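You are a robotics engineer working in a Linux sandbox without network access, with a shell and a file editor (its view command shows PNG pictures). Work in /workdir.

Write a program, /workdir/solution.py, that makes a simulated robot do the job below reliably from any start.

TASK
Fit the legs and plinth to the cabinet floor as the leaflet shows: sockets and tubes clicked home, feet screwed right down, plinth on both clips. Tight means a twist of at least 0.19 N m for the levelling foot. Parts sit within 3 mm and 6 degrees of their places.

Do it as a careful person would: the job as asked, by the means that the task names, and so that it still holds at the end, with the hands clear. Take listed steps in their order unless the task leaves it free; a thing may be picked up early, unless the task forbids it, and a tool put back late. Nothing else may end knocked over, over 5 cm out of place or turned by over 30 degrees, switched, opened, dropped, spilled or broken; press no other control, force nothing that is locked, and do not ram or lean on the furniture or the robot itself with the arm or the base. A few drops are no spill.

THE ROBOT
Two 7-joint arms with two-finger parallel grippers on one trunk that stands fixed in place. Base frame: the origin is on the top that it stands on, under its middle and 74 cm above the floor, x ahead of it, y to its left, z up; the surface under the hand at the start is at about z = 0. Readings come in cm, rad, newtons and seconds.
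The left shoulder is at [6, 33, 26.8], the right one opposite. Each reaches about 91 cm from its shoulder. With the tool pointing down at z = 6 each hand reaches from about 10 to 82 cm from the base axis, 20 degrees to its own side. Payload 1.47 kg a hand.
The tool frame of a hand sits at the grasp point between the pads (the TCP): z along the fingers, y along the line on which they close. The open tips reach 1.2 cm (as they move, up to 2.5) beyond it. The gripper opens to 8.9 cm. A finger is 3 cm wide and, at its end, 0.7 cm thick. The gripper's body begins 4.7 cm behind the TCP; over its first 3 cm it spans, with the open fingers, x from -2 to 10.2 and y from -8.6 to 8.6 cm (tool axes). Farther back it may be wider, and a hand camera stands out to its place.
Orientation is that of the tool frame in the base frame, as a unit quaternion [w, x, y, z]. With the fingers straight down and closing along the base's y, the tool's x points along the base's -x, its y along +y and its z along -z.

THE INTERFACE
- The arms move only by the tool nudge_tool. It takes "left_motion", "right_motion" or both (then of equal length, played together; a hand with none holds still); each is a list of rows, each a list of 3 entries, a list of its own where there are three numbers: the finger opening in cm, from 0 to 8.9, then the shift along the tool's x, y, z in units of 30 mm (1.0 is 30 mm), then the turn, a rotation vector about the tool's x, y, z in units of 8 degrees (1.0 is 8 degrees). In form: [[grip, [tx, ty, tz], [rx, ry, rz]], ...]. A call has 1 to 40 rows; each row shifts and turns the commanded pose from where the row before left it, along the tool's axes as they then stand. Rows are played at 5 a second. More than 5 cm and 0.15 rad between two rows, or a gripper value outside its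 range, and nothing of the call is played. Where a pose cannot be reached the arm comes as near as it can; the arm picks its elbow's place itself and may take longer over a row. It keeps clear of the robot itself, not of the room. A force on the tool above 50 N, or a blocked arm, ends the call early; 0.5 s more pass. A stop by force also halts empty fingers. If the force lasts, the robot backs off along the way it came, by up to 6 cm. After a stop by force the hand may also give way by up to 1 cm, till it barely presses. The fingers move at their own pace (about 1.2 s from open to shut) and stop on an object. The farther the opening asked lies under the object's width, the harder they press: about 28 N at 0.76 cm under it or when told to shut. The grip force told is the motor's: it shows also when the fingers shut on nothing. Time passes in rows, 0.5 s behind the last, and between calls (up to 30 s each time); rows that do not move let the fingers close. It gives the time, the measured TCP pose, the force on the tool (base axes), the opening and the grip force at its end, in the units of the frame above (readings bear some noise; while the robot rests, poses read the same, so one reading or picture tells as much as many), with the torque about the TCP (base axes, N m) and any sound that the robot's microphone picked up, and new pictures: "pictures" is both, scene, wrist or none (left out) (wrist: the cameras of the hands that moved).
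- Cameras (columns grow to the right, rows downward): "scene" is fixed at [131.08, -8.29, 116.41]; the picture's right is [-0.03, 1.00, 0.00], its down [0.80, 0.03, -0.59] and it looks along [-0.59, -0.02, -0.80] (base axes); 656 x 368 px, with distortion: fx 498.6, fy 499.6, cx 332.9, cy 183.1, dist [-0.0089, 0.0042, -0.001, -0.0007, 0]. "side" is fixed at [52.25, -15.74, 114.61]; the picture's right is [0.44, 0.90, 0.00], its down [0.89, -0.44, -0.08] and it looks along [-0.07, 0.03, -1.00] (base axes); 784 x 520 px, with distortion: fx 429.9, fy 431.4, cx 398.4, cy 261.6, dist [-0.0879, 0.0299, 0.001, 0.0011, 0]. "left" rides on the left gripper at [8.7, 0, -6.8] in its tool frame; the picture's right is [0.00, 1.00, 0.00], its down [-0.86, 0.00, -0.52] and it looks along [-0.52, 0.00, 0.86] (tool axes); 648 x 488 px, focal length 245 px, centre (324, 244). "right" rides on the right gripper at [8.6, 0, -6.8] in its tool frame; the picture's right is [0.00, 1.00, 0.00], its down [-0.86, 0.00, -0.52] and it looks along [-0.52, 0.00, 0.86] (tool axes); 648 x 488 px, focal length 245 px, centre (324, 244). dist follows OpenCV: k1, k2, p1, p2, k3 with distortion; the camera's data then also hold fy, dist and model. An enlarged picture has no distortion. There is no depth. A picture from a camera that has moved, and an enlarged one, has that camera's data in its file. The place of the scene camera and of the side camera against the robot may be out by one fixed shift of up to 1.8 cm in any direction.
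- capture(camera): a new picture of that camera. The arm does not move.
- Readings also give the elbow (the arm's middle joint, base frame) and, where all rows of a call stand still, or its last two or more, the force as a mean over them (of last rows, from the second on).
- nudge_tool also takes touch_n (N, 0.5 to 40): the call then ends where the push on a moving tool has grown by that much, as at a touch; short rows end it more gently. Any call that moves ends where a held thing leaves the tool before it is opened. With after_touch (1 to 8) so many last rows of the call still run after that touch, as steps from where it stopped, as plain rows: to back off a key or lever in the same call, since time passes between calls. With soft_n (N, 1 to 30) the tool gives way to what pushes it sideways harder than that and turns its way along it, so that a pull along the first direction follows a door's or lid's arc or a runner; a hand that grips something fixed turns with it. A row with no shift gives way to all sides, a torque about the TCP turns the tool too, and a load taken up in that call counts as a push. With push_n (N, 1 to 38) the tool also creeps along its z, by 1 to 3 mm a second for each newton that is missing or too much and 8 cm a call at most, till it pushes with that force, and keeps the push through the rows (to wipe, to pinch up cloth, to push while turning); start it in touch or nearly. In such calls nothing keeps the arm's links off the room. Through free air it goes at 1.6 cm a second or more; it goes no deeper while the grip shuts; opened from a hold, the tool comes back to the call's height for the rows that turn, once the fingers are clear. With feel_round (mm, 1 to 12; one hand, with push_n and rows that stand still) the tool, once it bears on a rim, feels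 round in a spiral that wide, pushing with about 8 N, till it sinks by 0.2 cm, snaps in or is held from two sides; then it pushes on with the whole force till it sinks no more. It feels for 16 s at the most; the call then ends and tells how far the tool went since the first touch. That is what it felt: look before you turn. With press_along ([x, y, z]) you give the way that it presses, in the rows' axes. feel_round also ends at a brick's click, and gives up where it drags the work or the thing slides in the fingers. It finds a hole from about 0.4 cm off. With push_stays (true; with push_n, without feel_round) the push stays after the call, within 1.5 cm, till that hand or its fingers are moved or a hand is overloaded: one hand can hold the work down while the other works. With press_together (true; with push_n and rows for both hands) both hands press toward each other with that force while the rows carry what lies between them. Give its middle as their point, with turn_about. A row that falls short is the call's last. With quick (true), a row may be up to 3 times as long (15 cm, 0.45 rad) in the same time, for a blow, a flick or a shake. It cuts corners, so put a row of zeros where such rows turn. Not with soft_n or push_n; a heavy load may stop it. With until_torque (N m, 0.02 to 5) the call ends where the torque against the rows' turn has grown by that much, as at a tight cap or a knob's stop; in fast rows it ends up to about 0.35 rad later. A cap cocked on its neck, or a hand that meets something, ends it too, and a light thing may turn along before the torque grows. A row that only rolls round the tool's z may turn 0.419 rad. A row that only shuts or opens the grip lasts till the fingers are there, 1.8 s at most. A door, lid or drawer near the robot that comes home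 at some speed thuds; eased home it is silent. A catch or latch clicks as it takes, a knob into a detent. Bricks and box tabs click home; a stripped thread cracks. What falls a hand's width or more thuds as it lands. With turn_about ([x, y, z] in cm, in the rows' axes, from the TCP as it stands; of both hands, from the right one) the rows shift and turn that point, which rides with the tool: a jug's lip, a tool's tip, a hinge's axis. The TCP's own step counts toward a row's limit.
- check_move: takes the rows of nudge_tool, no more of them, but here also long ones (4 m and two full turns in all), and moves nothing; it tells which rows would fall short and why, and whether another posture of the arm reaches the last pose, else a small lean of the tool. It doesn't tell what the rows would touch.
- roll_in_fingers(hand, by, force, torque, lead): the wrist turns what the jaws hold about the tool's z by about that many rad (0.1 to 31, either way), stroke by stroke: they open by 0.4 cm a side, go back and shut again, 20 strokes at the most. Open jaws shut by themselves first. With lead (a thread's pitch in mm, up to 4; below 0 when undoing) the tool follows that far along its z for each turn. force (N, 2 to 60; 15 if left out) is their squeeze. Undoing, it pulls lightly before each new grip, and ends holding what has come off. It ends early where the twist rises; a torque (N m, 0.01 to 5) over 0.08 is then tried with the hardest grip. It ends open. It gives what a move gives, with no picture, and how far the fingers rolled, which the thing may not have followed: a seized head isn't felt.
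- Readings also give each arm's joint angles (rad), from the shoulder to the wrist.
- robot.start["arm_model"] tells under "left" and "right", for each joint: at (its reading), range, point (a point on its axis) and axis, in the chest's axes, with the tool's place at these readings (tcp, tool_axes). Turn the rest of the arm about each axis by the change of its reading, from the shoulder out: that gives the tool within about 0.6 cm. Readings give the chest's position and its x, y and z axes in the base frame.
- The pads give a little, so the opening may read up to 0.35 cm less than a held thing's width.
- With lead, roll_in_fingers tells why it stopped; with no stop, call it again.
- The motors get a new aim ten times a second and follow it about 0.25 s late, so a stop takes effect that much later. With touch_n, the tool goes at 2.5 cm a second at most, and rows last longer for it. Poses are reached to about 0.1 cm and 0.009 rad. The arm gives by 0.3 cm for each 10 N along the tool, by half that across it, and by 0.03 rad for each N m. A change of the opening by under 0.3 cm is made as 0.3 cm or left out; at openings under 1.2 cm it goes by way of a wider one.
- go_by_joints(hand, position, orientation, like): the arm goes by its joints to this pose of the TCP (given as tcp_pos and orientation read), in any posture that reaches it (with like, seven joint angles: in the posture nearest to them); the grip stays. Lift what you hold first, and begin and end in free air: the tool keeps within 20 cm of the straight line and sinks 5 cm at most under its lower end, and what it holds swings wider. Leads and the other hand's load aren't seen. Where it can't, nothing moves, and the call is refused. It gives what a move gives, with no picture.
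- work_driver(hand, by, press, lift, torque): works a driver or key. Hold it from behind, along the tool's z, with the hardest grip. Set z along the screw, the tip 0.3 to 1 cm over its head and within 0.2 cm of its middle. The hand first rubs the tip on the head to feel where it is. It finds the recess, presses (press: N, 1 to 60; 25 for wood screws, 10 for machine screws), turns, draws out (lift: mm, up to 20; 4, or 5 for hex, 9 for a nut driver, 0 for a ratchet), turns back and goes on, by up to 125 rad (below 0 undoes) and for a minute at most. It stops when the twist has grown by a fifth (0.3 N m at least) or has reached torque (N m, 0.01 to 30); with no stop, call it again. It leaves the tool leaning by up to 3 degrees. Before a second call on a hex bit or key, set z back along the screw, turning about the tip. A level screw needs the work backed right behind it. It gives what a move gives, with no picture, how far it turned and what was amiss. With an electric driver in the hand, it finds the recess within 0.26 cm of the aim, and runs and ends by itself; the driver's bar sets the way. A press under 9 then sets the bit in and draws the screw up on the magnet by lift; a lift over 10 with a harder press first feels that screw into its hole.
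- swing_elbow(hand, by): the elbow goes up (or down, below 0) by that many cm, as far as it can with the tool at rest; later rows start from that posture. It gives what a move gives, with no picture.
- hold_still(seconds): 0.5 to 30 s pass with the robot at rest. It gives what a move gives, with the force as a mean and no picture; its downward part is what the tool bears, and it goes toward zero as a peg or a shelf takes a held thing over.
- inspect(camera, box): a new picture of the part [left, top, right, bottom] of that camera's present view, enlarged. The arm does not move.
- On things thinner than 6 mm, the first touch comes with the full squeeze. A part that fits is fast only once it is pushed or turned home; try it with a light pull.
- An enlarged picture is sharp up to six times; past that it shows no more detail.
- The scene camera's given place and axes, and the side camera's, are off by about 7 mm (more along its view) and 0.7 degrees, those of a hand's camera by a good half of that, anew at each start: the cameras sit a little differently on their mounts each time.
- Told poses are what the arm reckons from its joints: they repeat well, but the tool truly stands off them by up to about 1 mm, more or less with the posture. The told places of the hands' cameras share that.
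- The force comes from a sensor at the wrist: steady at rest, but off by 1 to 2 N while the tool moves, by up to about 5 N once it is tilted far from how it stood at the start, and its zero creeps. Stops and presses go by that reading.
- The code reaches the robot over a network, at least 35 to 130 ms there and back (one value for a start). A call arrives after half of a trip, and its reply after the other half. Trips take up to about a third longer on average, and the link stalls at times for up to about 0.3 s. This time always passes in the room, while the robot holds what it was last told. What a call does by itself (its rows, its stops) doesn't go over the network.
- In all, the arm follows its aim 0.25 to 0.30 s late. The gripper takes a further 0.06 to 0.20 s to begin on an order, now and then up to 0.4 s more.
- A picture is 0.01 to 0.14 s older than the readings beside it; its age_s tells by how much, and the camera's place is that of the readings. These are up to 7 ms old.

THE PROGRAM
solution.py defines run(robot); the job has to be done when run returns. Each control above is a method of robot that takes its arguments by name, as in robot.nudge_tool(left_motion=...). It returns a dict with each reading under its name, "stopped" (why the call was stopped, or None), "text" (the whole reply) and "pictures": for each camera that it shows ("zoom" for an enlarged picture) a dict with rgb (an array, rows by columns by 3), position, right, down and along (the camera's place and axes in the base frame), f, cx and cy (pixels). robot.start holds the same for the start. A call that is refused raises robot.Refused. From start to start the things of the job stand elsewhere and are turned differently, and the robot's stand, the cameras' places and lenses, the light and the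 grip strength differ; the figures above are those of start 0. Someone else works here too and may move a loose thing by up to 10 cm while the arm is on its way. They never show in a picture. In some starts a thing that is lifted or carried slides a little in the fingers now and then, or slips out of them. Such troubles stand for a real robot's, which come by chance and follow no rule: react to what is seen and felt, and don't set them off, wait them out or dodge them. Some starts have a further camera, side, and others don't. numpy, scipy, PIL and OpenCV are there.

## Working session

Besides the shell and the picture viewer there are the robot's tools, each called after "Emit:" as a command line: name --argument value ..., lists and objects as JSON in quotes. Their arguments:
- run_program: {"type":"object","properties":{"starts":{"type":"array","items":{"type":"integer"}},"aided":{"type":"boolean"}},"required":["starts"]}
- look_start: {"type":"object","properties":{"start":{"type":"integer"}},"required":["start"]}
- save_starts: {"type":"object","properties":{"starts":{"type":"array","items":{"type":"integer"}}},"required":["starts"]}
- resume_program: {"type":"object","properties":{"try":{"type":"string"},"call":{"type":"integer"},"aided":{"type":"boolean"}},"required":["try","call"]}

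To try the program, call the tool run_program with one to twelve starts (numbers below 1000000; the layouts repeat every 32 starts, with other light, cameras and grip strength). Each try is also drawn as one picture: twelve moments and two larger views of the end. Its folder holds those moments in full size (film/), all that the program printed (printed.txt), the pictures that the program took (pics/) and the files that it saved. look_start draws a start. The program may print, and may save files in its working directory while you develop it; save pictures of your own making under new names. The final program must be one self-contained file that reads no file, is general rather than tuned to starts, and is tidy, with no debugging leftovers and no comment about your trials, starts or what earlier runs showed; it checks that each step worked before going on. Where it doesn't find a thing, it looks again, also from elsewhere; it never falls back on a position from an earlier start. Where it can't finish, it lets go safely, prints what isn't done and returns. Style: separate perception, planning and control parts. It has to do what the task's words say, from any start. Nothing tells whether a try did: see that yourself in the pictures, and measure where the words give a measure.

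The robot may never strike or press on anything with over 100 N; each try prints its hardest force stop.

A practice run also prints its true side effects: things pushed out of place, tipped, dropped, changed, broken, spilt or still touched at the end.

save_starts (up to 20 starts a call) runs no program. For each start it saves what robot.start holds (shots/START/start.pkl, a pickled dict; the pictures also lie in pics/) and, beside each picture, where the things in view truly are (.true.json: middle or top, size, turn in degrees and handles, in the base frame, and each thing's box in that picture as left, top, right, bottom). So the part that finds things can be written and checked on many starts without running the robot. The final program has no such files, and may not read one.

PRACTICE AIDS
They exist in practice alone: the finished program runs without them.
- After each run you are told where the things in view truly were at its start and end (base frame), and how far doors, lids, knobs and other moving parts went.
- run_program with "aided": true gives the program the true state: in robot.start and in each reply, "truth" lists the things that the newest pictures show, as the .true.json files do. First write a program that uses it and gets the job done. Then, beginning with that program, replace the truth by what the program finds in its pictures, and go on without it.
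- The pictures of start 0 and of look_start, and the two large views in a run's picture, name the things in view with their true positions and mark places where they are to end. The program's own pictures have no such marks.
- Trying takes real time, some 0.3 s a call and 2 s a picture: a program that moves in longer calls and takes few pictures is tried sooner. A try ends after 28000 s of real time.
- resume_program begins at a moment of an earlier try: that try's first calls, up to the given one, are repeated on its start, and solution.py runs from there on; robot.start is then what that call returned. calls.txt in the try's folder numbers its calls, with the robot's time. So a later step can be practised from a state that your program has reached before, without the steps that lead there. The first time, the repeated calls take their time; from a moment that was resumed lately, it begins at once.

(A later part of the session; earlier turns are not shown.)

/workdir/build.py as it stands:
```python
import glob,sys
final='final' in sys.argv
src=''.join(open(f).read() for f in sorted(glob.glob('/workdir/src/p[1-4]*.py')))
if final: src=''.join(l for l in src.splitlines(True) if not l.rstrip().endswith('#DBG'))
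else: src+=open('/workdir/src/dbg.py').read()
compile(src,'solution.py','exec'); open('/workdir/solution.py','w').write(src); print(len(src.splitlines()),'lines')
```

Emit:
run_program --starts '[379,383,391,396,401]'

```text
start 379: the program ran to its end; ended at 1119 s after 630 calls; force stops 0; side effects: none; picture: runs/060_start379/film.png
truly, at the start (base frame, cm): plinth clip middle [35.6, 14.4, 1.9], turned 27.0 degrees; plinth clip middle [23.2, 20.2, 1.9], turned 110.0 degrees; plinth board middle [69.3, -40.3, 7.5], turned 45.0 degrees; leg socket middle [21.3, 1.3, 2.1], turned 148.0 degrees; leg tube middle [63.7, -17.8, 1.5], turned 13.0 degrees; levelling foot middle [54.8, -28.9, 2.5], turned 135.0 degrees; leg socket middle [27.0, 7.9, 2.1], turned 149.0 degrees; leg tube middle [70.6, -21.3, 5.2], turned 144.0 degrees; levelling foot middle [61.7, -33.7, 2.5], turned 74.0 degrees; leg socket middle [8.5, -10.5, 2.1], turned -41.0 degrees; leg tube middle [61.2, -24.1, 5.2], turned 135.0 degrees; levelling foot middle [43.6, -42.9, 2.5], turned -47.0 degrees; leg socket middle [7.1, 9.6, 2.1], turned 117.0 degrees; leg tube middle [67.1, -33.6, 1.5], turned -134.0 degrees; levelling foot middle [50.0, -37.7, 2.5], turned 113.0 degrees; cabinet floor panel middle [40.4, -11.2, 0.9], turned 135.0 degrees
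truly, at the end (base frame, cm): plinth clip middle [42.2, -23.5, 6.9], turned 136.0 degrees; plinth clip middle [28.1, -9.3, 6.9], turned 136.0 degrees; plinth board middle [32.6, -19.1, 8.9], turned 135.0 degrees; leg socket middle [43.2, -22.5, 3.0], turned 135.0 degrees; leg tube middle [43.2, -22.5, 7.6], turned 29.0 degrees; levelling foot middle [39.8, 2.3, 13.9], turned 141.0 degrees; leg socket middle [53.9, -12.0, 3.0], turned 135.0 degrees; leg tube middle [39.8, 2.3, 7.6], turned 154.0 degrees; levelling foot middle [43.2, -22.5, 13.9], turned 97.0 degrees; leg socket middle [39.8, 2.3, 3.0], turned -136.0 degrees; leg tube middle [29.1, -8.3, 7.6], turned -175.0 degrees; levelling foot middle [29.1, -8.3, 13.9], turned -21.0 degrees; leg socket middle [29.1, -8.3, 3.0], turned 135.0 degrees; leg tube middle [53.9, -12.0, 7.6], turned -55.0 degrees; levelling foot middle [53.9, -12.0, 13.9], turned 130.0 degrees; cabinet leaflet middle [30.9, -58.2, 13.3], turned 151.0 degrees
Trying again: a foot is not where it was.

start 383: the program ran to its end; ended at 1200 s after 645 calls; force stops 0; side effects: none; picture: runs/060_start383/film.png
truly, at the start (base frame, cm): plinth clip middle [38.2, 20.8, 1.9], turned -133.0 degrees; plinth clip middle [30.0, 31.7, 1.9], turned 45.0 degrees; plinth board middle [76.3, -33.2, 7.5], turned 45.0 degrees; leg socket middle [25.2, 18.4, 2.1], turned -44.0 degrees; leg tube middle [74.7, -7.2, 1.5], turned 64.0 degrees; levelling foot middle [84.4, -15.1, 2.5], turned -15.0 degrees; leg socket middle [20.6, 27.4, 2.1], turned 61.0 degrees; leg tube middle [77.3, -22.3, 1.5], turned 57.0 degrees; levelling foot middle [54.2, -34.1, 2.5], turned -148.0 degrees; leg socket middle [16.5, -9.9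, 2.1], turned -71.0 degrees; leg tube middle [71.6, -17.2, 5.2], turned 145.0 degrees; levelling foot middle [35.2, -21.6, 2.5], turned 108.0 degrees; leg socket middle [9.4, 8.6, 2.1], turned 172.0 degrees; leg tube middle [63.4, -23.2, 1.5], turned -51.0 degrees; levelling foot middle [76.0, -42.7, 2.5], turned -59.0 degrees; cabinet floor panel middle [47.5, -4.1, 0.9], turned 135.0 degrees
truly, at the end (base frame, cm): plinth clip middle [49.3, -16.4, 6.9], turned 135.0 degrees; plinth clip middle [35.2, -2.2, 6.9], turned 135.0 degrees; plinth board middle [39.5, -12.0, 8.9], turned 135.0 degrees; leg socket middle [60.9, -4.8, 3.0], turned -45.0 degrees; leg tube middle [46.8, 9.4, 7.6], turned -51.0 degrees; levelling foot middle [60.9, -4.8, 13.9], turned -7.0 degrees; leg socket middle [36.2, -1.2, 3.0], turned -45.0 degrees; leg tube middle [60.9, -4.8, 7.6], turned -140.0 degrees; levelling foot middle [36.2, -1.2, 13.9], turned -82.0 degrees; leg socket middle [50.3, -15.4, 3.0], turned -135.0 degrees; leg tube middle [36.2, -1.2, 7.6], turned 156.0 degrees; levelling foot middle [46.8, 9.4, 13.9], turned 143.0 degrees; leg socket middle [46.8, 9.4, 3.0], turned 135.0 degrees; leg tube middle [50.3, -15.4, 7.6], turned 70.0 degrees; levelling foot middle [50.3, -15.4, 13.9], turned -51.0 degrees; cabinet leaflet middle [46.8, -52.5, 13.3], turned 135.0 degrees
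Trying again: a socket is not where it was.
Trying again: the tube has left the fingers.

start 391: the program ran to its end; ended at 1258 s after 669 calls; force stops 0; side effects: none; picture: runs/060_start391/film.png
truly, at the start (base frame, cm): plinth clip middle [38.2, 24.0, 1.9], turned -165.0 degrees; plinth clip middle [17.0, 36.4, 1.9], turned -147.0 degrees; plinth board middle [76.3, -33.2, 7.5], turned 45.0 degrees; leg socket middle [34.8, 16.6, 2.1], turned 136.0 degrees; leg tube middle [71.6, -7.0, 1.5], turned 54.0 degrees; levelling foot middle [61.0, -20.1, 2.5], turned -83.0 degrees; leg socket middle [25.9, 24.1, 2.1], turned 110.0 degrees; leg tube middle [73.8, -13.0, 1.5], turned -106.0 degrees; levelling foot middle [68.4, -29.5, 2.5], turned 142.0 degrees; leg socket middle [24.2, 3.5, 2.1], turned -74.0 degrees; leg tube middle [65.8, -14.9, 5.2], turned 131.0 degrees; levelling foot middle [46.2, -32.5, 2.5], turned -84.0 degrees; leg socket middle [11.0, 4.8, 2.1], turned 122.0 degrees; leg tube middle [74.9, -23.2, 1.5], turned 176.0 degrees; levelling foot middle [59.2, -39.8, 2.5], turned 60.0 degrees; cabinet floor panel middle [47.5, -4.1, 0.9], turned 135.0 degrees
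truly, at the end (base frame, cm): plinth clip middle [49.3, -16.4, 6.9], turned 135.0 degrees; plinth clip middle [35.2, -2.2, 6.9], turned 135.0 degrees; plinth board middle [39.6, -12.0, 8.9], turned 135.0 degrees; leg socket middle [61.0, -4.9, 3.0], turned 135.0 degrees; leg tube middle [46.9, 9.3, 7.6], turned -37.0 degrees; levelling foot middle [46.9, 9.3, 13.9], turned -78.0 degrees; leg socket middle [46.9, 9.3, 3.0], turned 135.0 degrees; leg tube middle [50.3, -15.4, 7.6], turned -153.0 degrees; levelling foot middle [50.3, -15.4, 13.9], turned 140.0 degrees; leg socket middle [50.3, -15.4, 3.0], turned -136.0 degrees; leg tube middle [36.2, -1.2, 7.6], turned 130.0 degrees; levelling foot middle [36.2, -1.2, 13.9], turned -72.0 degrees; leg socket middle [36.2, -1.2, 3.0], turned 135.0 degrees; leg tube middle [61.0, -4.9, 7.6], turned 169.0 degrees; levelling foot middle [61.0, -4.9, 13.9], turned 70.0 degrees; cabinet leaflet middle [40.0, -51.9, 13.3], turned 138.0 degrees
Trying again: a socket is not where it was.
Trying again: the left hand cannot get to its goal.
Trying again: the left hand cannot get to its goal.

start 396: the program ran to its end; ended at 1223 s after 686 calls; force stops 0; side effects: none; picture: runs/060_start396/film.png
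truly, at the start (base frame, cm): plinth clip middle [30.3, 14.1, 1.9], turned 71.0 degrees; plinth clip middle [12.4, 24.0, 1.9], turned -79.0 degrees; plinth board middle [69.3, -40.3, 7.5], turned 45.0 degrees; leg socket middle [24.0, 8.7, 2.1], turned 142.0 degrees; leg tube middle [62.6, -7.9, 1.5], turned -45.0 degrees; levelling foot middle [55.9, -30.9, 2.5], turned -29.0 degrees; leg socket middle [17.5, 12.6, 2.1], turned 136.0 degrees; leg tube middle [71.1, -18.5, 1.5], turned 64.0 degrees; levelling foot middle [46.5, -41.1, 2.5], turned -29.0 degrees; leg socket middle [10.0, -2.2, 2.1], turned -40.0 degrees; leg tube middle [58.3, -19.7, 5.2], turned -53.0 degrees; levelling foot middle [35.2, -31.3, 2.5], turned -140.0 degrees; leg socket middle [4.2, 9.1, 2.1], turned 139.0 degrees; leg tube middle [64.3, -24.0, 1.5], turned 52.0 degrees; levelling foot middle [62.8, -36.7, 2.5], turned 124.0 degrees; cabinet floor panel middle [40.4, -11.2, 0.9], turned 135.0 degrees
truly, at the end (base frame, cm): plinth clip middle [42.2, -23.5, 6.9], turned 135.0 degrees; plinth clip middle [28.1, -9.3, 6.9], turned 134.0 degrees; plinth board middle [32.4, -19.1, 8.9], turned 135.0 degrees; leg socket middle [53.9, -12.0, 3.0], turned 135.0 degrees; leg tube middle [53.9, -12.0, 7.6], turned 99.0 degrees; levelling foot middle [39.8, 2.3, 13.9], turned -17.0 degrees; leg socket middle [43.2, -22.5, 3.0], turned 45.0 degrees; leg tube middle [43.2, -22.5, 7.6], turned 15.0 degrees; levelling foot middle [53.9, -12.0, 13.9], turned -16.0 degrees; leg socket middle [39.8, 2.3, 3.0], turned -135.0 degrees; leg tube middle [29.1, -8.3, 7.6], turned -45.0 degrees; levelling foot middle [29.1, -8.3, 13.9], turned -129.0 degrees; leg socket middle [29.1, -8.3, 3.0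], turned 134.0 degrees; leg tube middle [39.8, 2.3, 7.6], turned -106.0 degrees; levelling foot middle [43.2, -22.5, 13.9], turned 117.0 degrees; cabinet leaflet middle [37.0, -56.2, 13.3], turned 136.0 degrees
Trying again: the right hand cannot get to its goal.

start 401: the program ran to its end; ended at 1238 s after 642 calls; force stops 0; side effects: none; picture: runs/060_start401/film.png
truly, at the start (base frame, cm): plinth clip middle [30.2, 15.7, 1.9], turned 52.0 degrees; plinth clip middle [20.7, 26.3, 1.9], turned -19.0 degrees; plinth board middle [69.3, -40.3, 7.5], turned 45.0 degrees; leg socket middle [24.2, 6.3, 2.1], turned -156.0 degrees; leg tube middle [65.2, -17.2, 1.5], turned -158.0 degrees; levelling foot middle [53.4, -31.0, 2.5], turned 44.0 degrees; leg socket middle [14.1, 20.9, 2.1], turned 43.0 degrees; leg tube middle [66.0, -26.7, 1.5], turned -132.0 degrees; levelling foot middle [36.9, -37.7, 2.5], turned -45.0 degrees; leg socket middle [11.6, -7.9, 2.1], turned -122.0 degrees; leg tube middle [57.8, -20.1, 5.2], turned 78.0 degrees; levelling foot middle [45.0, -41.3, 2.5], turned -174.0 degrees; leg socket middle [8.5, 9.7, 2.1], turned 179.0 degrees; leg tube middle [69.9, -31.5, 1.5], turned -129.0 degrees; levelling foot middle [57.7, -40.6, 2.5], turned -169.0 degrees; cabinet floor panel middle [40.4, -11.2, 0.9], turned 135.0 degrees
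truly, at the end (base frame, cm): plinth clip middle [42.2, -23.5, 6.9], turned 135.0 degrees; plinth clip middle [28.2, -9.2, 6.9], turned 136.0 degrees; plinth board middle [32.5, -19.0, 8.9], turned 134.0 degrees; leg socket middle [53.9, -11.9, 3.0], turned 135.0 degrees; leg tube middle [53.9, -11.9, 7.6], turned -161.0 degrees; levelling foot middle [39.8, 2.3, 13.9], turned 54.0 degrees; leg socket middle [29.2, -8.3, 3.0], turned 135.0 degrees; leg tube middle [39.8, 2.3, 7.6], turned -5.0 degrees; levelling foot middle [29.2, -8.3, 13.9], turned -34.0 degrees; leg socket middle [43.3, -22.5, 3.0], turned -135.0 degrees; leg tube middle [29.2, -8.3, 7.6], turned 83.0 degrees; levelling foot middle [53.9, -11.9, 13.9], turned -162.0 degrees; leg socket middle [39.8, 2.3, 3.0], turned -135.0 degrees; leg tube middle [43.3, -22.5, 7.6], turned -47.0 degrees; levelling foot middle [43.3, -22.5, 13.9], turned -161.0 degrees; cabinet leaflet middle [29.0, -56.8, 13.3], turned 150.0 degrees
```

```bash
cd /workdir && for d in runs/060_*; do echo $d; grep -n "off centre\|pin-eye\|take plinth" $d/dbg.txt | cut -c1-200; done; for d in runs/060_start391 runs/060_start396; do echo $d; grep -B9 -A2 "cannot get to its goal" $d/dbg.txt | cut -c1-260; done
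```

```text
runs/060_start379
225:560 t964 take plinth [ 69.2 -40.3   7.5] right (Hold(piece=0, height=11.8, depth=1.8, aside=0.0, pitches=(-30, 30)), '1.00 1.50') [0. 0.]
244:629 t1108  pin-eye [[-0.02, 0.02, 3.2], [-0.07, 0.01, 3.2]]
245:629 t1108  off centre [-0.09  0.03 -0.  ] [ 32.47 -19.01   8.9 ] [ 36.07 -15.36  -0.  ]
runs/060_start383
230:575 t1046 take plinth [ 76.4 -33.2   7.5] right (Hold(piece=0, height=10.1, depth=2.0, aside=0.0, pitches=(-180, 180)), '1.00 1.50') [0. 0.]
249:643 t1190  pin-eye [[0.02, -0.07, 3.2], [0.08, 0.0, 3.2]]
250:643 t1190  off centre [ 0.08  0.04 -0.  ] [ 39.51 -11.92   8.9 ] [43.26 -8.24  0.  ]
runs/060_start391
252:592 t1101 take plinth [ 76.4 -33.2   7.5] right (Hold(piece=0, height=10.1, depth=2.0, aside=0.0, pitches=(-180, 180)), '1.00 1.50') [0. 0.]
271:657 t1248  pin-eye [[0.03, 0.0, 3.2], [0.06, 0.0, 3.2]]
272:657 t1248  off centre [ 0.01  0.03 -0.  ] [ 39.57 -11.96   8.9 ] [43.27 -8.31  0.  ]
runs/060_start396
229:569 t983 take plinth [ 69.2 -40.3   7.5] right (Hold(piece=0, height=11.8, depth=1.8, aside=0.0, pitches=(-30, 30)), '1.00 1.50') [0. 0.]
249:649 t1160  pin-eye [[0.18, 0.08, 3.2], [0.05, 0.07, 3.2]]
250:649 t1160  off centre [ 0.08  0.15 -0.  ] [ 32.39 -19.18   8.9 ] [ 36.15 -15.4    0.  ]
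251:649 t1160 take plinth [ 32.4 -19.2   8.9] right (Hold(piece=0, height=10.1, depth=2.0, aside=0.0, pitches=(-180, 180)), '1.00 1.50') [0. 0.]
256:679 t1214  pin-eye [[0.1, 0.0, 3.17], [0.08, -0.07, 3.26]]
257:679 t1214  off centre [ 0.12 -0.02 -0.  ] [ 32.37 -19.04   8.88] [ 36.15 -15.4    0.  ]
runs/060_start401
216:542 t1021 take plinth [ 69.3 -40.3   7.5] right (Hold(piece=0, height=11.8, depth=1.8, aside=0.0, pitches=(-30, 30)), '1.00 1.50') [0. 0.]
235:612 t1171  pin-eye [[-0.06, 0.15, 3.2], [0.03, 0.09, 3.2]]
236:612 t1171  off centre [-0.1   0.17 -0.  ] [ 32.64 -19.21   8.9 ] [ 36.21 -15.4    0.  ]
237:612 t1171 take plinth [ 32.6 -19.2   8.9] right (Hold(piece=0, height=10.1, depth=2.0, aside=0.0, pitches=(-180, 180)), '1.00 1.50') [0. 0.]
242:641 t1229  pin-eye [[-0.02, -0.06, 3.3], [0.04, -0.04, 3.34]]
243:641 t1229  off centre [ 0.03 -0.06 -0.  ] [ 32.52 -18.98   8.78] [ 36.21 -15.4    0.  ]
runs/060_start391
341 t600 take clip [17.  36.5  1.7] left (Hold(piece=0, height=0.9, depth=0.45, aside=-0.8, pitches=(-120, -20)), '0.40 0.52') [38. 38.]
343 t613    > REFUSED go_by_joints it found no way there; nothing moved
344 t614    > REFUSED go_by_joints it found no way there; nothing moved
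345 t615    > REFUSED go_by_joints it found no way there; nothing moved
346 t617    > nudge_tool  left hand out of reach, approached as far as the arm can: row 5 (row 5: the arm would meet the robot's body; short by 1.4 cm and 0.052 rad)
347 t618    > nudge_tool  left hand out of reach, approached as far as the arm can: row 1 (row 1: the arm would meet the robot's body; short by 1.4 cm and 0.07 rad)
348 t619    > nudge_tool  left hand out of reach, approached as far as the arm can: row 1 (row 1: the arm would meet the robot's body; short by 1.4 cm and 0.07 rad)
348 t619  short [-1.   -0.24 -0.94] [ 0.03 -0.03  0.05] [-0.019 -0.471  0.059  2.946 -0.218  1.257 -0.255] ['swing', 'in_halves', 'swing', 'move']
348 t619  BARRED False [-0.019, -0.471, 0.059, 2.946, -0.218, 1.257, -0.255] [0.076, -0.45, 0.0, 2.976, -0.252, 1.241, -0.239] 6.2
348 t619 Trying again: the left hand cannot get to its goal.
348 t619 take clip [17.  36.5  1.7] left (Hold(piece=0, height=0.9, depth=0.45, aside=0.8, pitches=(20, 120)), '0.40 0.52') [37. 37.]
349 t620    > REFUSED go_by_joints it found no way there; nothing moved
--
353 t627    > nudge_tool  left hand out of reach, approached as far as the arm can: row 2 (row 2: the arm would meet the robot's body; short by 0.2 cm and 0.07 rad)
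353 t627    > REFUSED go_by_joints it found no way there; nothing moved
353 t627    > REFUSED go_by_joints it found no way there; nothing moved
353 t627    > REFUSED go_by_joints it found no way there; nothing moved
354 t628    > nudge_tool  left hand out of reach, approached as far as the arm can: row 1 (row 1: the arm would meet the robot's body; short by 0.2 cm and 0.07 rad)
355 t629    > nudge_tool  left hand out of reach, approached as far as the arm can: row 1 (row 1: the arm would meet the robot's body; short by 0.2 cm and 0.07 rad)
356 t630    > nudge_tool  left hand out of reach, approached as far as the arm can: row 1 (row 1: the arm would meet the robot's body; short by 0.2 cm and 0.07 rad)
356 t630  short [-0.3   0.09 -0.38] [ 0.    0.   -0.21] [ 0.007 -0.464  0.089  2.925 -0.204  1.29   2.025] ['swing', 'in_halves', 'swing', 'move']
356 t630  BARRED False [0.007, -0.464, 0.089, 2.925, -0.204, 1.29, 2.025] [0.076, -0.45, 0.0, 2.976, -0.252, 1.241, 2.902] 6.2
356 t630 Trying again: the left hand cannot get to its goal.
356 t630 take clip [17.  36.5  1.7] left (Hold(piece=1, height=1.0, depth=0.4, aside=-0.8, pitches=(-180, 180)), '0.57 1.00') [38. 38.]
360 t636   pre #41 0.73 [-0.16  0.1   0.  ] [0.  0.  0.1] 
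runs/060_start396
315 t510 take clip [12.3 24.   1.7] right (Hold(piece=0, height=0.9, depth=0.45, aside=-0.8, pitches=(-120, -20)), '0.26 0.52') [38. 38.]
317 t519    > REFUSED go_by_joints it found no way there; nothing moved
318 t521    > REFUSED go_by_joints it found no way there; nothing moved
319 t523    > REFUSED go_by_joints it found no way there; nothing moved
320 t525    > nudge_tool  right hand out of reach, approached as far as the arm can: row 5 (row 5: the arm would meet the robot's body; short by 1.2 cm and 0.017 rad)
321 t526    > nudge_tool  right hand out of reach, approached as far as the arm can: row 1 (row 1: the arm would meet the robot's body; short by 1.2 cm and 0.017 rad)
322 t527    > nudge_tool  right hand out of reach, approached as far as the arm can: row 1 (row 1: the arm would meet the robot's body; short by 1.2 cm and 0.017 rad)
322 t527  short [-1.01  0.46 -0.53] [-0.01 -0.   -0.02] [1.147 0.515 0.119 1.869 0.791 0.906 1.07 ] ['swing', 'in_halves', 'swing', 'move']
322 t527  BARRED False [1.147, 0.515, 0.119, 1.869, 0.791, 0.906, 1.07] [1.27, 0.531, 0.0, 1.851, 0.858, 0.934, 1.026] 6.1
322 t527 Trying again: the right hand cannot get to its goal.
322 t527 take clip [12.3 24.   1.7] left (Hold(piece=1, height=1.0, depth=0.4, aside=-0.8, pitches=(-180, 180)), '0.88 1.00') [38. 38.]
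327 t535   pre #38 0.78 [0.   0.05 0.  ] [0.  0.  0.4] 
```

```bash
cd /workdir && python3 build.py final && python3 tmp/lint.py && cp solution.py tmp/final_061.py && diff tmp/final_059.py solution.py; grep -c DBG solution.py; grep -n "open(\|pickle\|truth\|imwrite\|\.save" solution.py
```

```text
2246 lines
defined once only ['run']
undefined set()
attr never read []
triple blank []
1718,1720c1718,1720
<         """The shift that brings the plinth midway between the legs."""
<         panel = self.panels["right"]
<         return pose(panel[:3, 0] * ((panel - plinth_pose)[:3, 3] @ panel[:3, 0]))
---
>         """The shift that brings the plinth to the middle of the play that the clips leave it."""
>         middle = apply(self.panels["right"], (STATIONS[0, 1] + PIN_OUT + EYE_OUT) * Y)
>         return pose((middle - plinth_pose[:3, 3]) * (1, 1, 0))
2141,2142c2141,2142
<         """Slide the plinth along, the clips turning with it, until it is midway between the legs."""
<         for allowed in (0.11, 0.13, 0.22):
---
>         """Slide the plinth, the clips turning with it, until it stands just where it belongs."""
>         for allowed in (0.14, 0.17, 0.26):
2152c2152
<         raise Setback("the plinth is not midway between the legs")
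---
>         raise Setback("the plinth stands off its place")
0
```

Emit:
run_program --starts '[416,417,420,422,426,429,432,436,440,442]'

```text
start 416: the program ran to its end; ended at 1256 s after 676 calls; force stops 0; side effects: none; picture: runs/061_start416/film.png
truly, at the start (base frame, cm): plinth clip middle [31.6, 12.2, 1.9], turned 56.0 degrees; plinth clip middle [6.9, 20.8, 1.9], turned 22.0 degrees; plinth board middle [69.3, -40.3, 7.5], turned 45.0 degrees; leg socket middle [25.5, 8.0, 2.1], turned 120.0 degrees; leg tube middle [62.4, -15.9, 1.5], turned -58.0 degrees; levelling foot middle [55.1, -37.9, 2.5], turned -31.0 degrees; leg socket middle [22.2, 16.4, 2.1], turned 148.0 degrees; leg tube middle [78.2, -23.3, 1.5], turned 26.0 degrees; levelling foot middle [43.2, -41.1, 2.5], turned -39.0 degrees; leg socket middle [15.4, -4.1, 2.1], turned -165.0 degrees; leg tube middle [60.2, -22.5, 1.5], turned -3.0 degrees; levelling foot middle [33.4, -39.0, 2.5], turned -162.0 degrees; leg socket middle [10.0, 8.7, 2.1], turned -42.0 degrees; leg tube middle [67.9, -29.9, 1.5], turned 29.0 degrees; levelling foot middle [80.7, -41.4, 2.5], turned -132.0 degrees; cabinet floor panel middle [40.4, -11.2, 0.9], turned 135.0 degrees
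truly, at the end (base frame, cm): plinth clip middle [42.1, -23.6, 6.9], turned 135.0 degrees; plinth clip middle [28.1, -9.3, 6.9], turned 136.0 degrees; plinth board middle [32.4, -19.1, 8.9], turned 134.0 degrees; leg socket middle [39.8, 2.3, 3.0], turned 135.0 degrees; leg tube middle [53.9, -12.0, 7.6], turned -78.0 degrees; levelling foot middle [39.8, 2.3, 13.9], turned -17.0 degrees; leg socket middle [53.9, -12.0, 3.0], turned 135.0 degrees; leg tube middle [29.2, -8.3, 7.6], turned 169.0 degrees; levelling foot middle [29.2, -8.3, 13.9], turned -27.0 degrees; leg socket middle [43.2, -22.5, 3.0], turned 134.0 degrees; leg tube middle [43.2, -22.5, 7.6], turned 40.0 degrees; levelling foot middle [53.9, -12.0, 13.9], turned -154.0 degrees; leg socket middle [29.2, -8.3, 3.0], turned -45.0 degrees; leg tube middle [39.8, 2.3, 7.6], turned 109.0 degrees; levelling foot middle [43.2, -22.5, 13.9], turned -64.0 degrees; cabinet leaflet middle [26.1, -53.7, 13.3], turned 135.0 degrees
Trying again: the tube has left the fingers.

start 417: the program ran to its end; ended at 1146 s after 621 calls; force stops 0; side effects: none; picture: runs/061_start417/film.png
truly, at the start (base frame, cm): plinth clip middle [33.0, 15.0, 1.9], turned 40.0 degrees; plinth clip middle [22.2, 31.1, 1.9], turned -130.0 degrees; plinth board middle [72.8, -36.7, 7.5], turned 45.0 degrees; leg socket middle [26.6, 7.9, 2.1], turned -121.0 degrees; leg tube middle [71.2, -16.6, 5.2], turned 112.0 degrees; levelling foot middle [64.0, -33.1, 2.5], turned -17.0 degrees; leg socket middle [25.7, 22.0, 2.1], turned 78.0 degrees; leg tube middle [79.1, -20.7, 1.5], turned 60.0 degrees; levelling foot middle [40.7, -32.9, 2.5], turned -19.0 degrees; leg socket middle [22.2, 0.2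, 2.1], turned -97.0 degrees; leg tube middle [60.7, -19.7, 1.5], turned 21.0 degrees; levelling foot middle [51.9, -27.7, 2.5], turned -60.0 degrees; leg socket middle [15.4, 8.8, 2.1], turned 72.0 degrees; leg tube middle [69.1, -23.4, 5.2], turned 144.0 degrees; levelling foot middle [54.9, -40.9, 2.5], turned 118.0 degrees; cabinet floor panel middle [44.0, -7.6, 0.9], turned 135.0 degrees
truly, at the end (base frame, cm): plinth clip middle [45.7, -20.0, 6.9], turned 137.0 degrees; plinth clip middle [31.7, -5.7, 6.9], turned 137.0 degrees; plinth board middle [36.1, -15.6, 8.9], turned 134.0 degrees; leg socket middle [43.4, 5.8, 3.0], turned -136.0 degrees; leg tube middle [43.4, 5.8, 7.6], turned 125.0 degrees; levelling foot middle [43.4, 5.8, 13.9], turned -28.0 degrees; leg socket middle [57.4, -8.4, 3.0], turned 44.0 degrees; leg tube middle [57.4, -8.4, 7.6], turned 51.0 degrees; levelling foot middle [32.7, -4.7, 13.9], turned -7.0 degrees; leg socket middle [46.7, -19.0, 3.0], turned -135.0 degrees; leg tube middle [46.7, -19.0, 7.6], turned -127.0 degrees; levelling foot middle [57.4, -8.4, 13.9], turned -53.0 degrees; leg socket middle [32.7, -4.7, 3.0], turned 45.0 degrees; leg tube middle [32.7, -4.7, 7.6], turned 179.0 degrees; levelling foot middle [46.7, -19.0, 13.9], turned 132.0 degrees; cabinet leaflet middle [33.0, -54.9, 13.3], turned 145.0 degrees
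Trying again: the clip has left the fingers.

start 420: the program ran to its end; ended at 1244 s after 654 calls; force stops 0; side effects: none; picture: runs/061_start420/film.png
truly, at the start (base frame, cm): plinth clip middle [36.5, 17.9, 1.9], turned 53.0 degrees; plinth clip middle [26.4, 24.2, 1.9], turned 19.0 degrees; plinth board middle [76.3, -33.2, 7.5], turned 45.0 degrees; leg socket middle [30.3, 10.9, 2.1], turned 37.0 degrees; leg tube middle [72.1, -6.2, 1.5], turned 50.0 degrees; levelling foot middle [63.1, -23.2, 2.5], turned 145.0 degrees; leg socket middle [10.2, 14.1, 2.1], turned -124.0 degrees; leg tube middle [84.1, -18.3, 1.5], turned 48.0 degrees; levelling foot middle [55.0, -41.1, 2.5], turned 44.0 degrees; leg socket middle [25.2, 5.8, 2.1], turned -145.0 degrees; leg tube middle [66.4, -16.3, 1.5], turned -92.0 degrees; levelling foot middle [51.6, -31.8, 2.5], turned 158.0 degrees; leg socket middle [15.9, -8.4, 2.1], turned -132.0 degrees; leg tube middle [72.3, -23.5, 1.5], turned -136.0 degrees; levelling foot middle [65.7, -34.2, 2.5], turned 113.0 degrees; cabinet leaflet middle [34.8, -45.6, 13.3], turned 133.0 degrees
truly, at the end (base frame, cm): plinth clip middle [49.3, -16.4, 6.9], turned 135.0 degrees; plinth clip middle [35.2, -2.2, 6.9], turned 134.0 degrees; plinth board middle [39.6, -12.0, 8.9], turned 134.0 degrees; leg socket middle [61.0, -4.9, 3.0], turned 45.0 degrees; leg tube middle [46.9, 9.3, 7.6], turned -69.0 degrees; levelling foot middle [46.9, 9.3, 13.9], turned 148.0 degrees; leg socket middle [36.2, -1.2, 3.0], turned -135.0 degrees; leg tube middle [61.0, -4.9, 7.6], turned -160.0 degrees; levelling foot middle [61.0, -4.9, 13.9], turned 82.0 degrees; leg socket middle [50.3, -15.4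, 3.0], turned 135.0 degrees; leg tube middle [36.2, -1.2, 7.6], turned 5.0 degrees; levelling foot middle [36.2, -1.2, 13.9], turned 164.0 degrees; leg socket middle [46.9, 9.3, 3.0], turned -136.0 degrees; leg tube middle [50.3, -15.4, 7.6], turned -119.0 degrees; levelling foot middle [50.3, -15.4, 13.9], turned 100.0 degrees; cabinet leaflet middle [34.8, -45.6, 13.3], turned 133.0 degrees

start 422: the program ran to its end; ended at 1154 s after 594 calls; force stops 0; side effects: none; picture: runs/061_start422/film.png
truly, at the start (base frame, cm): plinth clip middle [37.4, 18.1, 1.9], turned 37.0 degrees; plinth clip middle [23.5, 25.3, 1.9], turned 58.0 degrees; plinth board middle [72.8, -36.7, 7.5], turned 45.0 degrees; leg socket middle [26.5, 15.2, 2.1], turned 137.0 degrees; leg tube middle [67.4, -11.3, 1.5], turned 58.0 degrees; levelling foot middle [42.9, -32.9, 2.5], turned -66.0 degrees; leg socket middle [7.4, 17.6, 2.1], turned 176.0 degrees; leg tube middle [78.0, -20.9, 1.5], turned -77.0 degrees; levelling foot middle [54.5, -30.1, 2.5], turned -115.0 degrees; leg socket middle [21.6, 6.0, 2.1], turned 106.0 degrees; leg tube middle [60.5, -22.3, 1.5], turned 171.0 degrees; levelling foot middle [51.8, -42.0, 2.5], turned 98.0 degrees; leg socket middle [18.7, 18.3, 2.1], turned -108.0 degrees; leg tube middle [73.0, -28.4, 1.5], turned -119.0 degrees; levelling foot middle [63.4, -34.9, 2.5], turned 123.0 degrees; cabinet floor panel middle [44.0, -7.6, 0.9], turned 135.0 degrees
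truly, at the end (base frame, cm): plinth clip middle [45.7, -20.0, 6.9], turned 135.0 degrees; plinth clip middle [31.7, -5.8, 6.9], turned 135.0 degrees; plinth board middle [36.0, -15.6, 8.9], turned 135.0 degrees; leg socket middle [57.4, -8.4, 3.0], turned 135.0 degrees; leg tube middle [46.7, -19.0, 7.6], turned 75.0 degrees; levelling foot middle [32.7, -4.7, 13.9], turned -54.0 degrees; leg socket middle [32.7, -4.7, 3.0], turned -135.0 degrees; leg tube middle [43.4, 5.8, 7.6], turned -2.0 degrees; levelling foot middle [43.4, 5.8, 13.9], turned -104.0 degrees; leg socket middle [46.7, -19.0, 3.0], turned 44.0 degrees; leg tube middle [32.7, -4.7, 7.6], turned 150.0 degrees; levelling foot middle [57.4, -8.4, 13.9], turned 108.0 degrees; leg socket middle [43.4, 5.8, 3.0], turned -135.0 degrees; leg tube middle [57.4, -8.4, 7.6], turned -28.0 degrees; levelling foot middle [46.7, -19.0, 13.9], turned 126.0 degrees; cabinet leaflet middle [32.1, -50.7, 13.3], turned 128.0 degrees
Trying again: the tube has to be taken another way.

start 426: the program ran to its end; ended at 1168 s after 616 calls; force stops 0; side effects: none; picture: runs/061_start426/film.png
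truly, at the start (base frame, cm): plinth clip middle [35.6, 27.6, 1.9], turned -118.0 degrees; plinth clip middle [25.7, 31.2, 1.9], turned 72.0 degrees; plinth board middle [76.3, -33.2, 7.5], turned 45.0 degrees; leg socket middle [36.2, 12.7, 2.2], turned -99.0 degrees; leg tube middle [74.4, -12.7, 1.5], turned 4.0 degrees; levelling foot middle [86.7, -38.9, 2.5], turned 179.0 degrees; leg socket middle [22.2, 23.9, 2.1], turned 141.0 degrees; leg tube middle [82.6, -17.4, 1.5], turned -17.0 degrees; levelling foot middle [56.6, -25.1, 2.5], turned -162.0 degrees; leg socket middle [18.8, 4.3, 2.1], turned -95.0 degrees; leg tube middle [65.6, -16.5, 5.2], turned 135.0 degrees; levelling foot middle [39.3, -23.6, 2.5], turned 176.0 degrees; leg socket middle [8.5, 12.5, 2.1], turned 137.0 degrees; leg tube middle [68.5, -23.3, 1.5], turned -136.0 degrees; levelling foot middle [51.5, -33.2, 2.5], turned 122.0 degrees; cabinet floor panel middle [47.5, -4.1, 0.9], turned 135.0 degrees
truly, at the end (base frame, cm): plinth clip middle [49.3, -16.5, 6.9], turned 135.0 degrees; plinth clip middle [35.2, -2.3, 6.9], turned 136.0 degrees; plinth board middle [39.5, -12.0, 8.9], turned 135.0 degrees; leg socket middle [61.0, -4.9, 3.0], turned -135.0 degrees; leg tube middle [46.9, 9.3, 7.6], turned 23.0 degrees; levelling foot middle [50.3, -15.4, 13.9], turned -100.0 degrees; leg socket middle [46.9, 9.3, 3.0], turned 135.0 degrees; leg tube middle [50.3, -15.4, 7.6], turned -6.0 degrees; levelling foot middle [46.9, 9.3, 13.9], turned -150.0 degrees; leg socket middle [50.3, -15.4, 3.0], turned -135.0 degrees; leg tube middle [36.2, -1.2, 7.6], turned 134.0 degrees; levelling foot middle [36.2, -1.2, 13.9], turned -170.0 degrees; leg socket middle [36.2, -1.2,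 3.0], turned -135.0 degrees; leg tube middle [61.0, -4.9, 7.6], turned -35.0 degrees; levelling foot middle [61.0, -4.9, 13.9], turned 129.0 degrees; cabinet leaflet middle [38.5, -47.1, 13.3], turned 130.0 degrees

start 429: the program ran to its end; ended at 1096 s after 586 calls; force stops 0; side effects: none; picture: runs/061_start429/film.png
truly, at the start (base frame, cm): plinth clip middle [31.2, 12.6, 1.9], turned 46.0 degrees; plinth clip middle [23.0, 26.5, 1.9], turned 34.0 degrees; plinth board middle [69.3, -40.3, 7.5], turned 45.0 degrees; leg socket middle [24.3, 8.3, 2.1], turned 16.0 degrees; leg tube middle [66.7, -20.8, 1.5], turned 68.0 degrees; levelling foot middle [63.1, -55.3, 2.5], turned 45.0 degrees; leg socket middle [18.2, 20.9, 2.1], turned 133.0 degrees; leg tube middle [73.2, -24.8, 1.5], turned 5.0 degrees; levelling foot middle [55.2, -35.0, 2.5], turned 112.0 degrees; leg socket middle [15.6, -2.0, 2.1], turned 26.0 degrees; leg tube middle [61.1, -24.0, 1.5], turned 86.0 degrees; levelling foot middle [33.8, -31.0, 2.5], turned -146.0 degrees; leg socket middle [11.9, 9.4, 2.1], turned 38.0 degrees; leg tube middle [69.7, -30.8, 1.5], turned 14.0 degrees; levelling foot middle [40.1, -44.8, 2.5], turned -67.0 degrees; cabinet floor panel middle [40.4, -11.2, 0.9], turned 135.0 degrees
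truly, at the end (base frame, cm): plinth clip middle [42.2, -23.5, 6.9], turned 136.0 degrees; plinth clip middle [28.1, -9.3, 6.9], turned 135.0 degrees; plinth board middle [32.5, -19.1, 8.9], turned 135.0 degrees; leg socket middle [53.9, -12.0, 3.0], turned -45.0 degrees; leg tube middle [39.8, 2.3, 7.6], turned 79.0 degrees; levelling foot middle [53.9, -12.0, 13.9], turned 57.0 degrees; leg socket middle [29.2, -8.3, 3.0], turned 135.0 degrees; leg tube middle [43.2, -22.5, 7.6], turned 45.0 degrees; levelling foot middle [39.8, 2.3, 13.9], turned 119.0 degrees; leg socket middle [43.2, -22.5, 3.0], turned -45.0 degrees; leg tube middle [29.2, -8.3, 7.6], turned 125.0 degrees; levelling foot middle [29.2, -8.3, 13.9], turned -136.0 degrees; leg socket middle [39.8, 2.3, 3.0], turned 45.0 degrees; leg tube middle [53.9, -12.0, 7.6], turned 128.0 degrees; levelling foot middle [43.2, -22.5, 13.9], turned -54.0 degrees; cabinet leaflet middle [27.6, -58.0, 13.3], turned 145.0 degrees

start 432: the program ran to its end; ended at 1254 s after 628 calls; force stops 0; side effects: none; picture: runs/061_start432/film.png
truly, at the start (base frame, cm): plinth clip middle [33.0, 28.3, 1.9], turned 7.0 degrees; plinth clip middle [21.5, 33.0, 1.9], turned -69.0 degrees; plinth board middle [69.3, -33.2, 7.5], turned 45.0 degrees; leg socket middle [24.4, 18.9, 2.1], turned -125.0 degrees; leg tube middle [68.2, -9.5, 1.5], turned 146.0 degrees; levelling foot middle [53.3, -22.1, 2.5], turned 133.0 degrees; leg socket middle [8.4, 21.2, 2.1], turned -76.0 degrees; leg tube middle [75.5, -19.0, 1.5], turned 169.0 degrees; levelling foot middle [58.9, -28.5, 2.5], turned -133.0 degrees; leg socket middle [19.6, 9.1, 2.1], turned 73.0 degrees; leg tube middle [58.0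, -14.4, 1.5], turned 31.0 degrees; levelling foot middle [39.7, -30.8, 2.5], turned -56.0 degrees; leg socket middle [8.9, 8.3, 2.1], turned -29.0 degrees; leg tube middle [69.4, -23.5, 1.5], turned 9.0 degrees; levelling foot middle [46.0, -36.3, 2.5], turned 45.0 degrees; cabinet floor panel middle [40.4, -4.1, 0.9], turned 135.0 degrees
truly, at the end (base frame, cm): plinth clip middle [42.2, -16.5, 6.9], turned 135.0 degrees; plinth clip middle [28.1, -2.3, 6.9], turned 135.0 degrees; plinth board middle [32.4, -12.1, 8.9], turned 135.0 degrees; leg socket middle [53.9, -4.9, 3.0], turned -135.0 degrees; leg tube middle [43.2, -15.4, 7.6], turned -25.0 degrees; levelling foot middle [29.1, -1.2, 13.9], turned 147.0 degrees; leg socket middle [29.2, -1.2, 3.0], turned -45.0 degrees; leg tube middle [53.9, -4.9, 7.6], turned 104.0 degrees; levelling foot middle [39.8, 9.3, 13.9], turned -126.0 degrees; leg socket middle [43.2, -15.4, 3.0], turned 44.0 degrees; leg tube middle [39.8, 9.3, 7.6], turned -157.0 degrees; levelling foot middle [43.2, -15.4, 13.9], turned -48.0 degrees; leg socket middle [39.8, 9.3, 3.0], turned 45.0 degrees; leg tube middle [29.2, -1.2, 7.6], turned -8.0 degrees; levelling foot middle [53.9, -4.9, 13.9], turned 51.0 degrees; cabinet leaflet middle [32.5, -51.8, 13.3], turned 128.0 degrees
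Trying again: a socket is not where it was.

start 436: the program ran to its end; ended at 1184 s after 628 calls; force stops 0; side effects: none; picture: runs/061_start436/film.png
truly, at the start (base frame, cm): plinth clip middle [31.6, 16.3, 1.9], turned -93.0 degrees; plinth clip middle [20.4, 25.7, 1.9], turned -49.0 degrees; plinth board middle [69.3, -40.3, 7.5], turned 45.0 degrees; leg socket middle [21.5, 12.6, 2.1], turned 16.0 degrees; leg tube middle [63.5, -16.1, 1.5], turned -136.0 degrees; levelling foot middle [56.8, -27.8, 2.5], turned -25.0 degrees; leg socket middle [4.7, 18.3, 2.1], turned -122.0 degrees; leg tube middle [72.7, -26.3, 1.5], turned 65.0 degrees; levelling foot middle [63.1, -35.4, 2.5], turned 134.0 degrees; leg socket middle [13.2, -5.5, 2.1], turned 113.0 degrees; leg tube middle [60.4, -22.3, 5.2], turned 135.0 degrees; levelling foot middle [52.4, -38.8, 2.5], turned 160.0 degrees; leg socket middle [25.0, 3.6, 2.1], turned 147.0 degrees; leg tube middle [68.6, -22.1, 5.2], turned 148.0 degrees; levelling foot middle [39.6, -36.6, 2.5], turned 138.0 degrees; cabinet floor panel middle [40.4, -11.2, 0.9], turned 135.0 degrees
truly, at the end (base frame, cm): plinth clip middle [42.2, -23.5, 6.9], turned 136.0 degrees; plinth clip middle [28.1, -9.3, 6.9], turned 136.0 degrees; plinth board middle [32.5, -19.1, 8.9], turned 135.0 degrees; leg socket middle [53.9, -11.9, 3.0], turned -45.0 degrees; leg tube middle [43.2, -22.5, 7.6], turned -65.0 degrees; levelling foot middle [39.8, 2.3, 13.9], turned -17.0 degrees; leg socket middle [29.1, -8.2, 3.0], turned -45.0 degrees; leg tube middle [53.9, -11.9, 7.6], turned 143.0 degrees; levelling foot middle [43.2, -22.5, 13.9], turned 126.0 degrees; leg socket middle [39.8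, 2.3, 3.0], turned 45.0 degrees; leg tube middle [29.1, -8.2, 7.6], turned 160.0 degrees; levelling foot middle [53.9, -11.9, 13.9], turned 168.0 degrees; leg socket middle [43.2, -22.5, 3.0], turned 135.0 degrees; leg tube middle [39.8, 2.3, 7.6], turned 159.0 degrees; levelling foot middle [29.1, -8.2, 13.9], turned 148.0 degrees; cabinet leaflet middle [34.4, -54.8, 13.3], turned 138.0 degrees
Trying again: a socket is not where it was.
Trying again: the tube has to be taken another way.

start 440: the program ran to its end; ended at 1106 s after 595 calls; force stops 0; side effects: none; picture: runs/061_start440/film.png
truly, at the start (base frame, cm): plinth clip middle [37.8, 21.5, 1.9], turned 46.0 degrees; plinth clip middle [26.7, 30.5, 1.9], turned 86.0 degrees; plinth board middle [76.3, -33.2, 7.5], turned 45.0 degrees; leg socket middle [29.8, 20.0, 2.1], turned 140.0 degrees; leg tube middle [74.8, -7.2, 1.5], turned -17.0 degrees; levelling foot middle [67.6, -28.5, 2.5], turned -33.0 degrees; leg socket middle [15.6, 7.1, 2.1], turned 153.0 degrees; leg tube middle [80.9, -15.4, 1.5], turned -64.0 degrees; levelling foot middle [54.3, -27.6, 2.5], turned 91.0 degrees; leg socket middle [18.2, -4.9, 2.1], turned -104.0 degrees; leg tube middle [65.4, -17.2, 1.5], turned -143.0 degrees; levelling foot middle [78.3, -44.4, 2.5], turned -15.0 degrees; leg socket middle [24.7, 9.5, 2.1], turned 117.0 degrees; leg tube middle [74.2, -21.3, 1.5], turned 30.0 degrees; levelling foot middle [60.3, -35.2, 2.5], turned 169.0 degrees; cabinet floor panel middle [47.5, -4.1, 0.9], turned 135.0 degrees
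truly, at the end (base frame, cm): plinth clip middle [49.3, -16.4, 6.9], turned 135.0 degrees; plinth clip middle [35.2, -2.2, 6.9], turned 135.0 degrees; plinth board middle [39.6, -12.0, 8.9], turned 135.0 degrees; leg socket middle [60.9, -4.9, 3.0], turned 135.0 degrees; leg tube middle [36.2, -1.2, 7.6], turned 9.0 degrees; levelling foot middle [46.9, 9.3, 13.9], turned -27.0 degrees; leg socket middle [36.2, -1.2, 3.0], turned 135.0 degrees; leg tube middle [46.9, 9.3, 7.6], turned -41.0 degrees; levelling foot middle [36.2, -1.2, 13.9], turned 102.0 degrees; leg socket middle [46.9, 9.3, 3.0], turned -135.0 degrees; leg tube middle [60.9, -4.9, 7.6], turned -70.0 degrees; levelling foot middle [50.3, -15.4, 13.9], turned 83.0 degrees; leg socket middle [50.3, -15.4, 3.0], turned 45.0 degrees; leg tube middle [50.3, -15.4, 7.6], turned 89.0 degrees; levelling foot middle [60.9, -4.9, 13.9], turned 177.0 degrees; cabinet leaflet middle [39.0, -43.5, 13.3], turned 145.0 degrees

start 442: the program ran to its end; ended at 1229 s after 653 calls; force stops 0; side effects: none; picture: runs/061_start442/film.png
truly, at the start (base frame, cm): plinth clip middle [40.1, 22.8, 1.9], turned 41.0 degrees; plinth clip middle [18.9, 36.3, 1.9], turned 32.0 degrees; plinth board middle [76.3, -33.2, 7.5], turned 45.0 degrees; leg socket middle [29.4, 18.9, 2.1], turned -148.0 degrees; leg tube middle [73.1, -12.4, 1.5], turned -156.0 degrees; levelling foot middle [81.5, -18.3, 2.5], turned 127.0 degrees; leg socket middle [23.9, 24.8, 2.1], turned 151.0 degrees; leg tube middle [77.0, -23.4, 5.2], turned 148.0 degrees; levelling foot middle [55.9, -40.3, 2.5], turned -145.0 degrees; leg socket middle [23.1, 3.5, 2.1], turned 130.0 degrees; leg tube middle [62.7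, -17.6, 1.5], turned 110.0 degrees; levelling foot middle [65.8, -28.6, 2.5], turned -164.0 degrees; leg socket middle [13.8, 7.1, 2.1], turned 38.0 degrees; leg tube middle [73.2, -19.4, 5.2], turned 137.0 degrees; levelling foot middle [48.4, -33.2, 2.5], turned -32.0 degrees; cabinet floor panel middle [47.5, -4.1, 0.9], turned 135.0 degrees
truly, at the end (base frame, cm): plinth clip middle [49.3, -16.5, 6.9], turned 135.0 degrees; plinth clip middle [35.2, -2.2, 6.9], turned 135.0 degrees; plinth board middle [39.5, -11.9, 8.9], turned 135.0 degrees; leg socket middle [61.0, -4.9, 3.0], turned 135.0 degrees; leg tube middle [50.3, -15.4, 7.6], turned -166.0 degrees; levelling foot middle [50.3, -15.4, 13.9], turned 129.0 degrees; leg socket middle [36.3, -1.2, 3.0], turned 135.0 degrees; leg tube middle [46.9, 9.3, 7.6], turned -140.0 degrees; levelling foot middle [61.0, -4.9, 13.9], turned -140.0 degrees; leg socket middle [50.3, -15.4, 3.0], turned 45.0 degrees; leg tube middle [61.0, -4.9, 7.6], turned -129.0 degrees; levelling foot middle [46.9, 9.3, 13.9], turned -159.0 degrees; leg socket middle [46.9, 9.3, 3.0], turned 45.0 degrees; leg tube middle [36.3, -1.2, 7.6], turned 146.0 degrees; levelling foot middle [36.3, -1.2, 13.9], turned -13.0 degrees; cabinet leaflet middle [37.0, -49.7, 13.3], turned 146.0 degrees
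```

View /workdir/runs/061_start417/film.png

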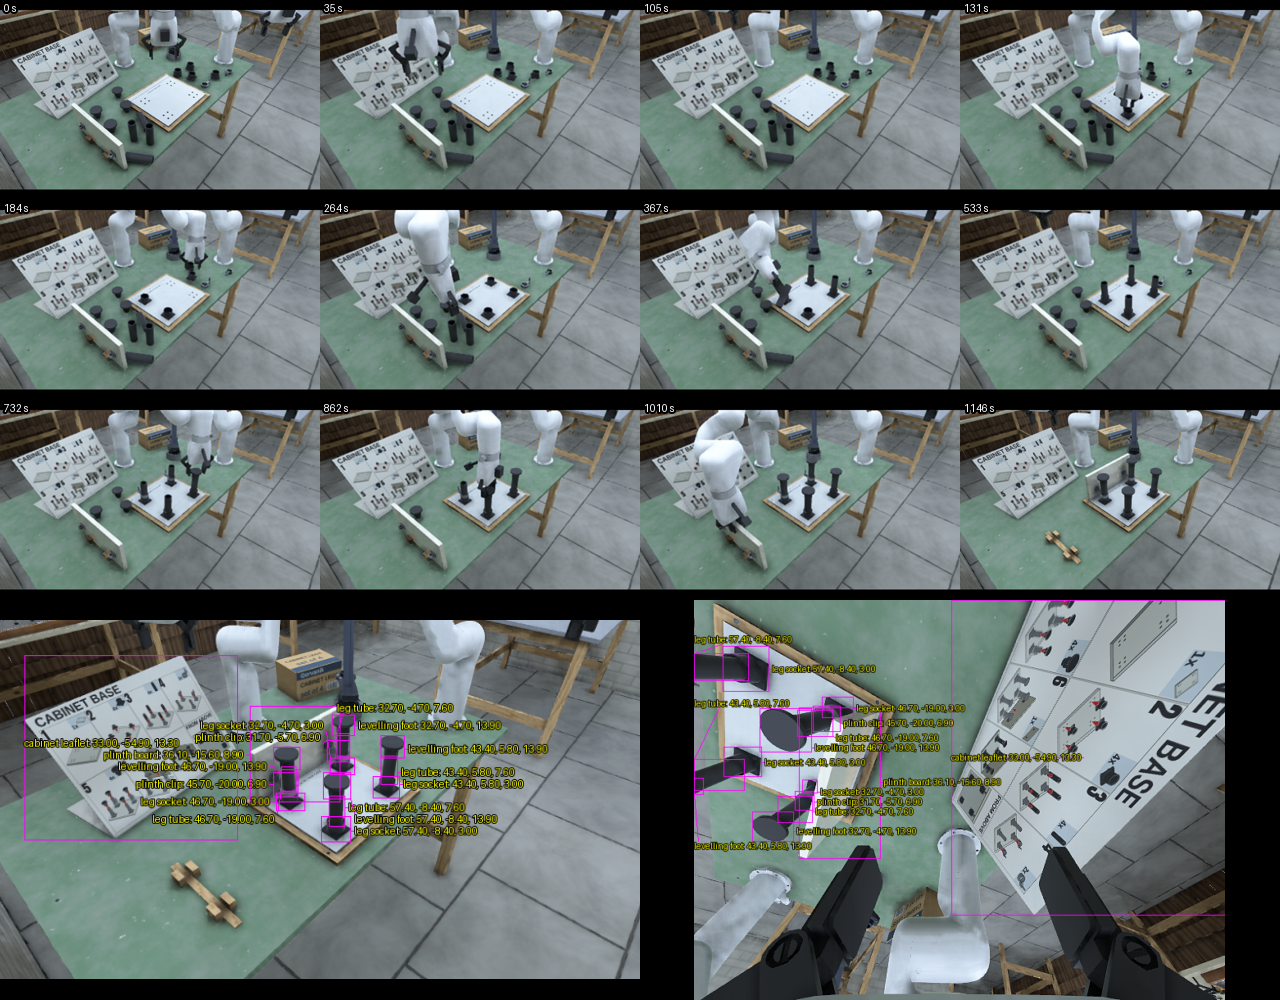

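```bash
cd /workdir && cmp solution.py tmp/final_061.py && cmp solution.py runs/061_start442/solution.py && echo same; grep -l "Not done\|Giving up" runs/061_*/printed.txt; grep -h " roll" runs/060_*/dbg.txt | cut -c1-230 | head -6; grep -h " roll" runs/060_*/dbg.txt | grep -c "torque asked"
```

```text
same
418 t689    > roll_in_fingers the twist at the wrist rose to the torque asked for fingers rolled: 2.391 | strokes: 3
418 t689  roll [ 0.19 -0.15 -3.54] the twist at the wrist rose to the torque asked for ist at the wrist rose to the torque asked for
460 t771    > roll_in_fingers the twist at the wrist rose to the torque asked for fingers rolled: 2.758 | strokes: 3
460 t771  roll [ 0.12 -0.12 -3.41] the twist at the wrist rose to the torque asked for ist at the wrist rose to the torque asked for
500 t853    > roll_in_fingers the twist at the wrist rose to the torque asked for fingers rolled: 2.496 | strokes: 3
500 t853  roll [ 0.15 -0.18 -3.62] the twist at the wrist rose to the torque asked for ist at the wrist rose to the torque asked for
40
```

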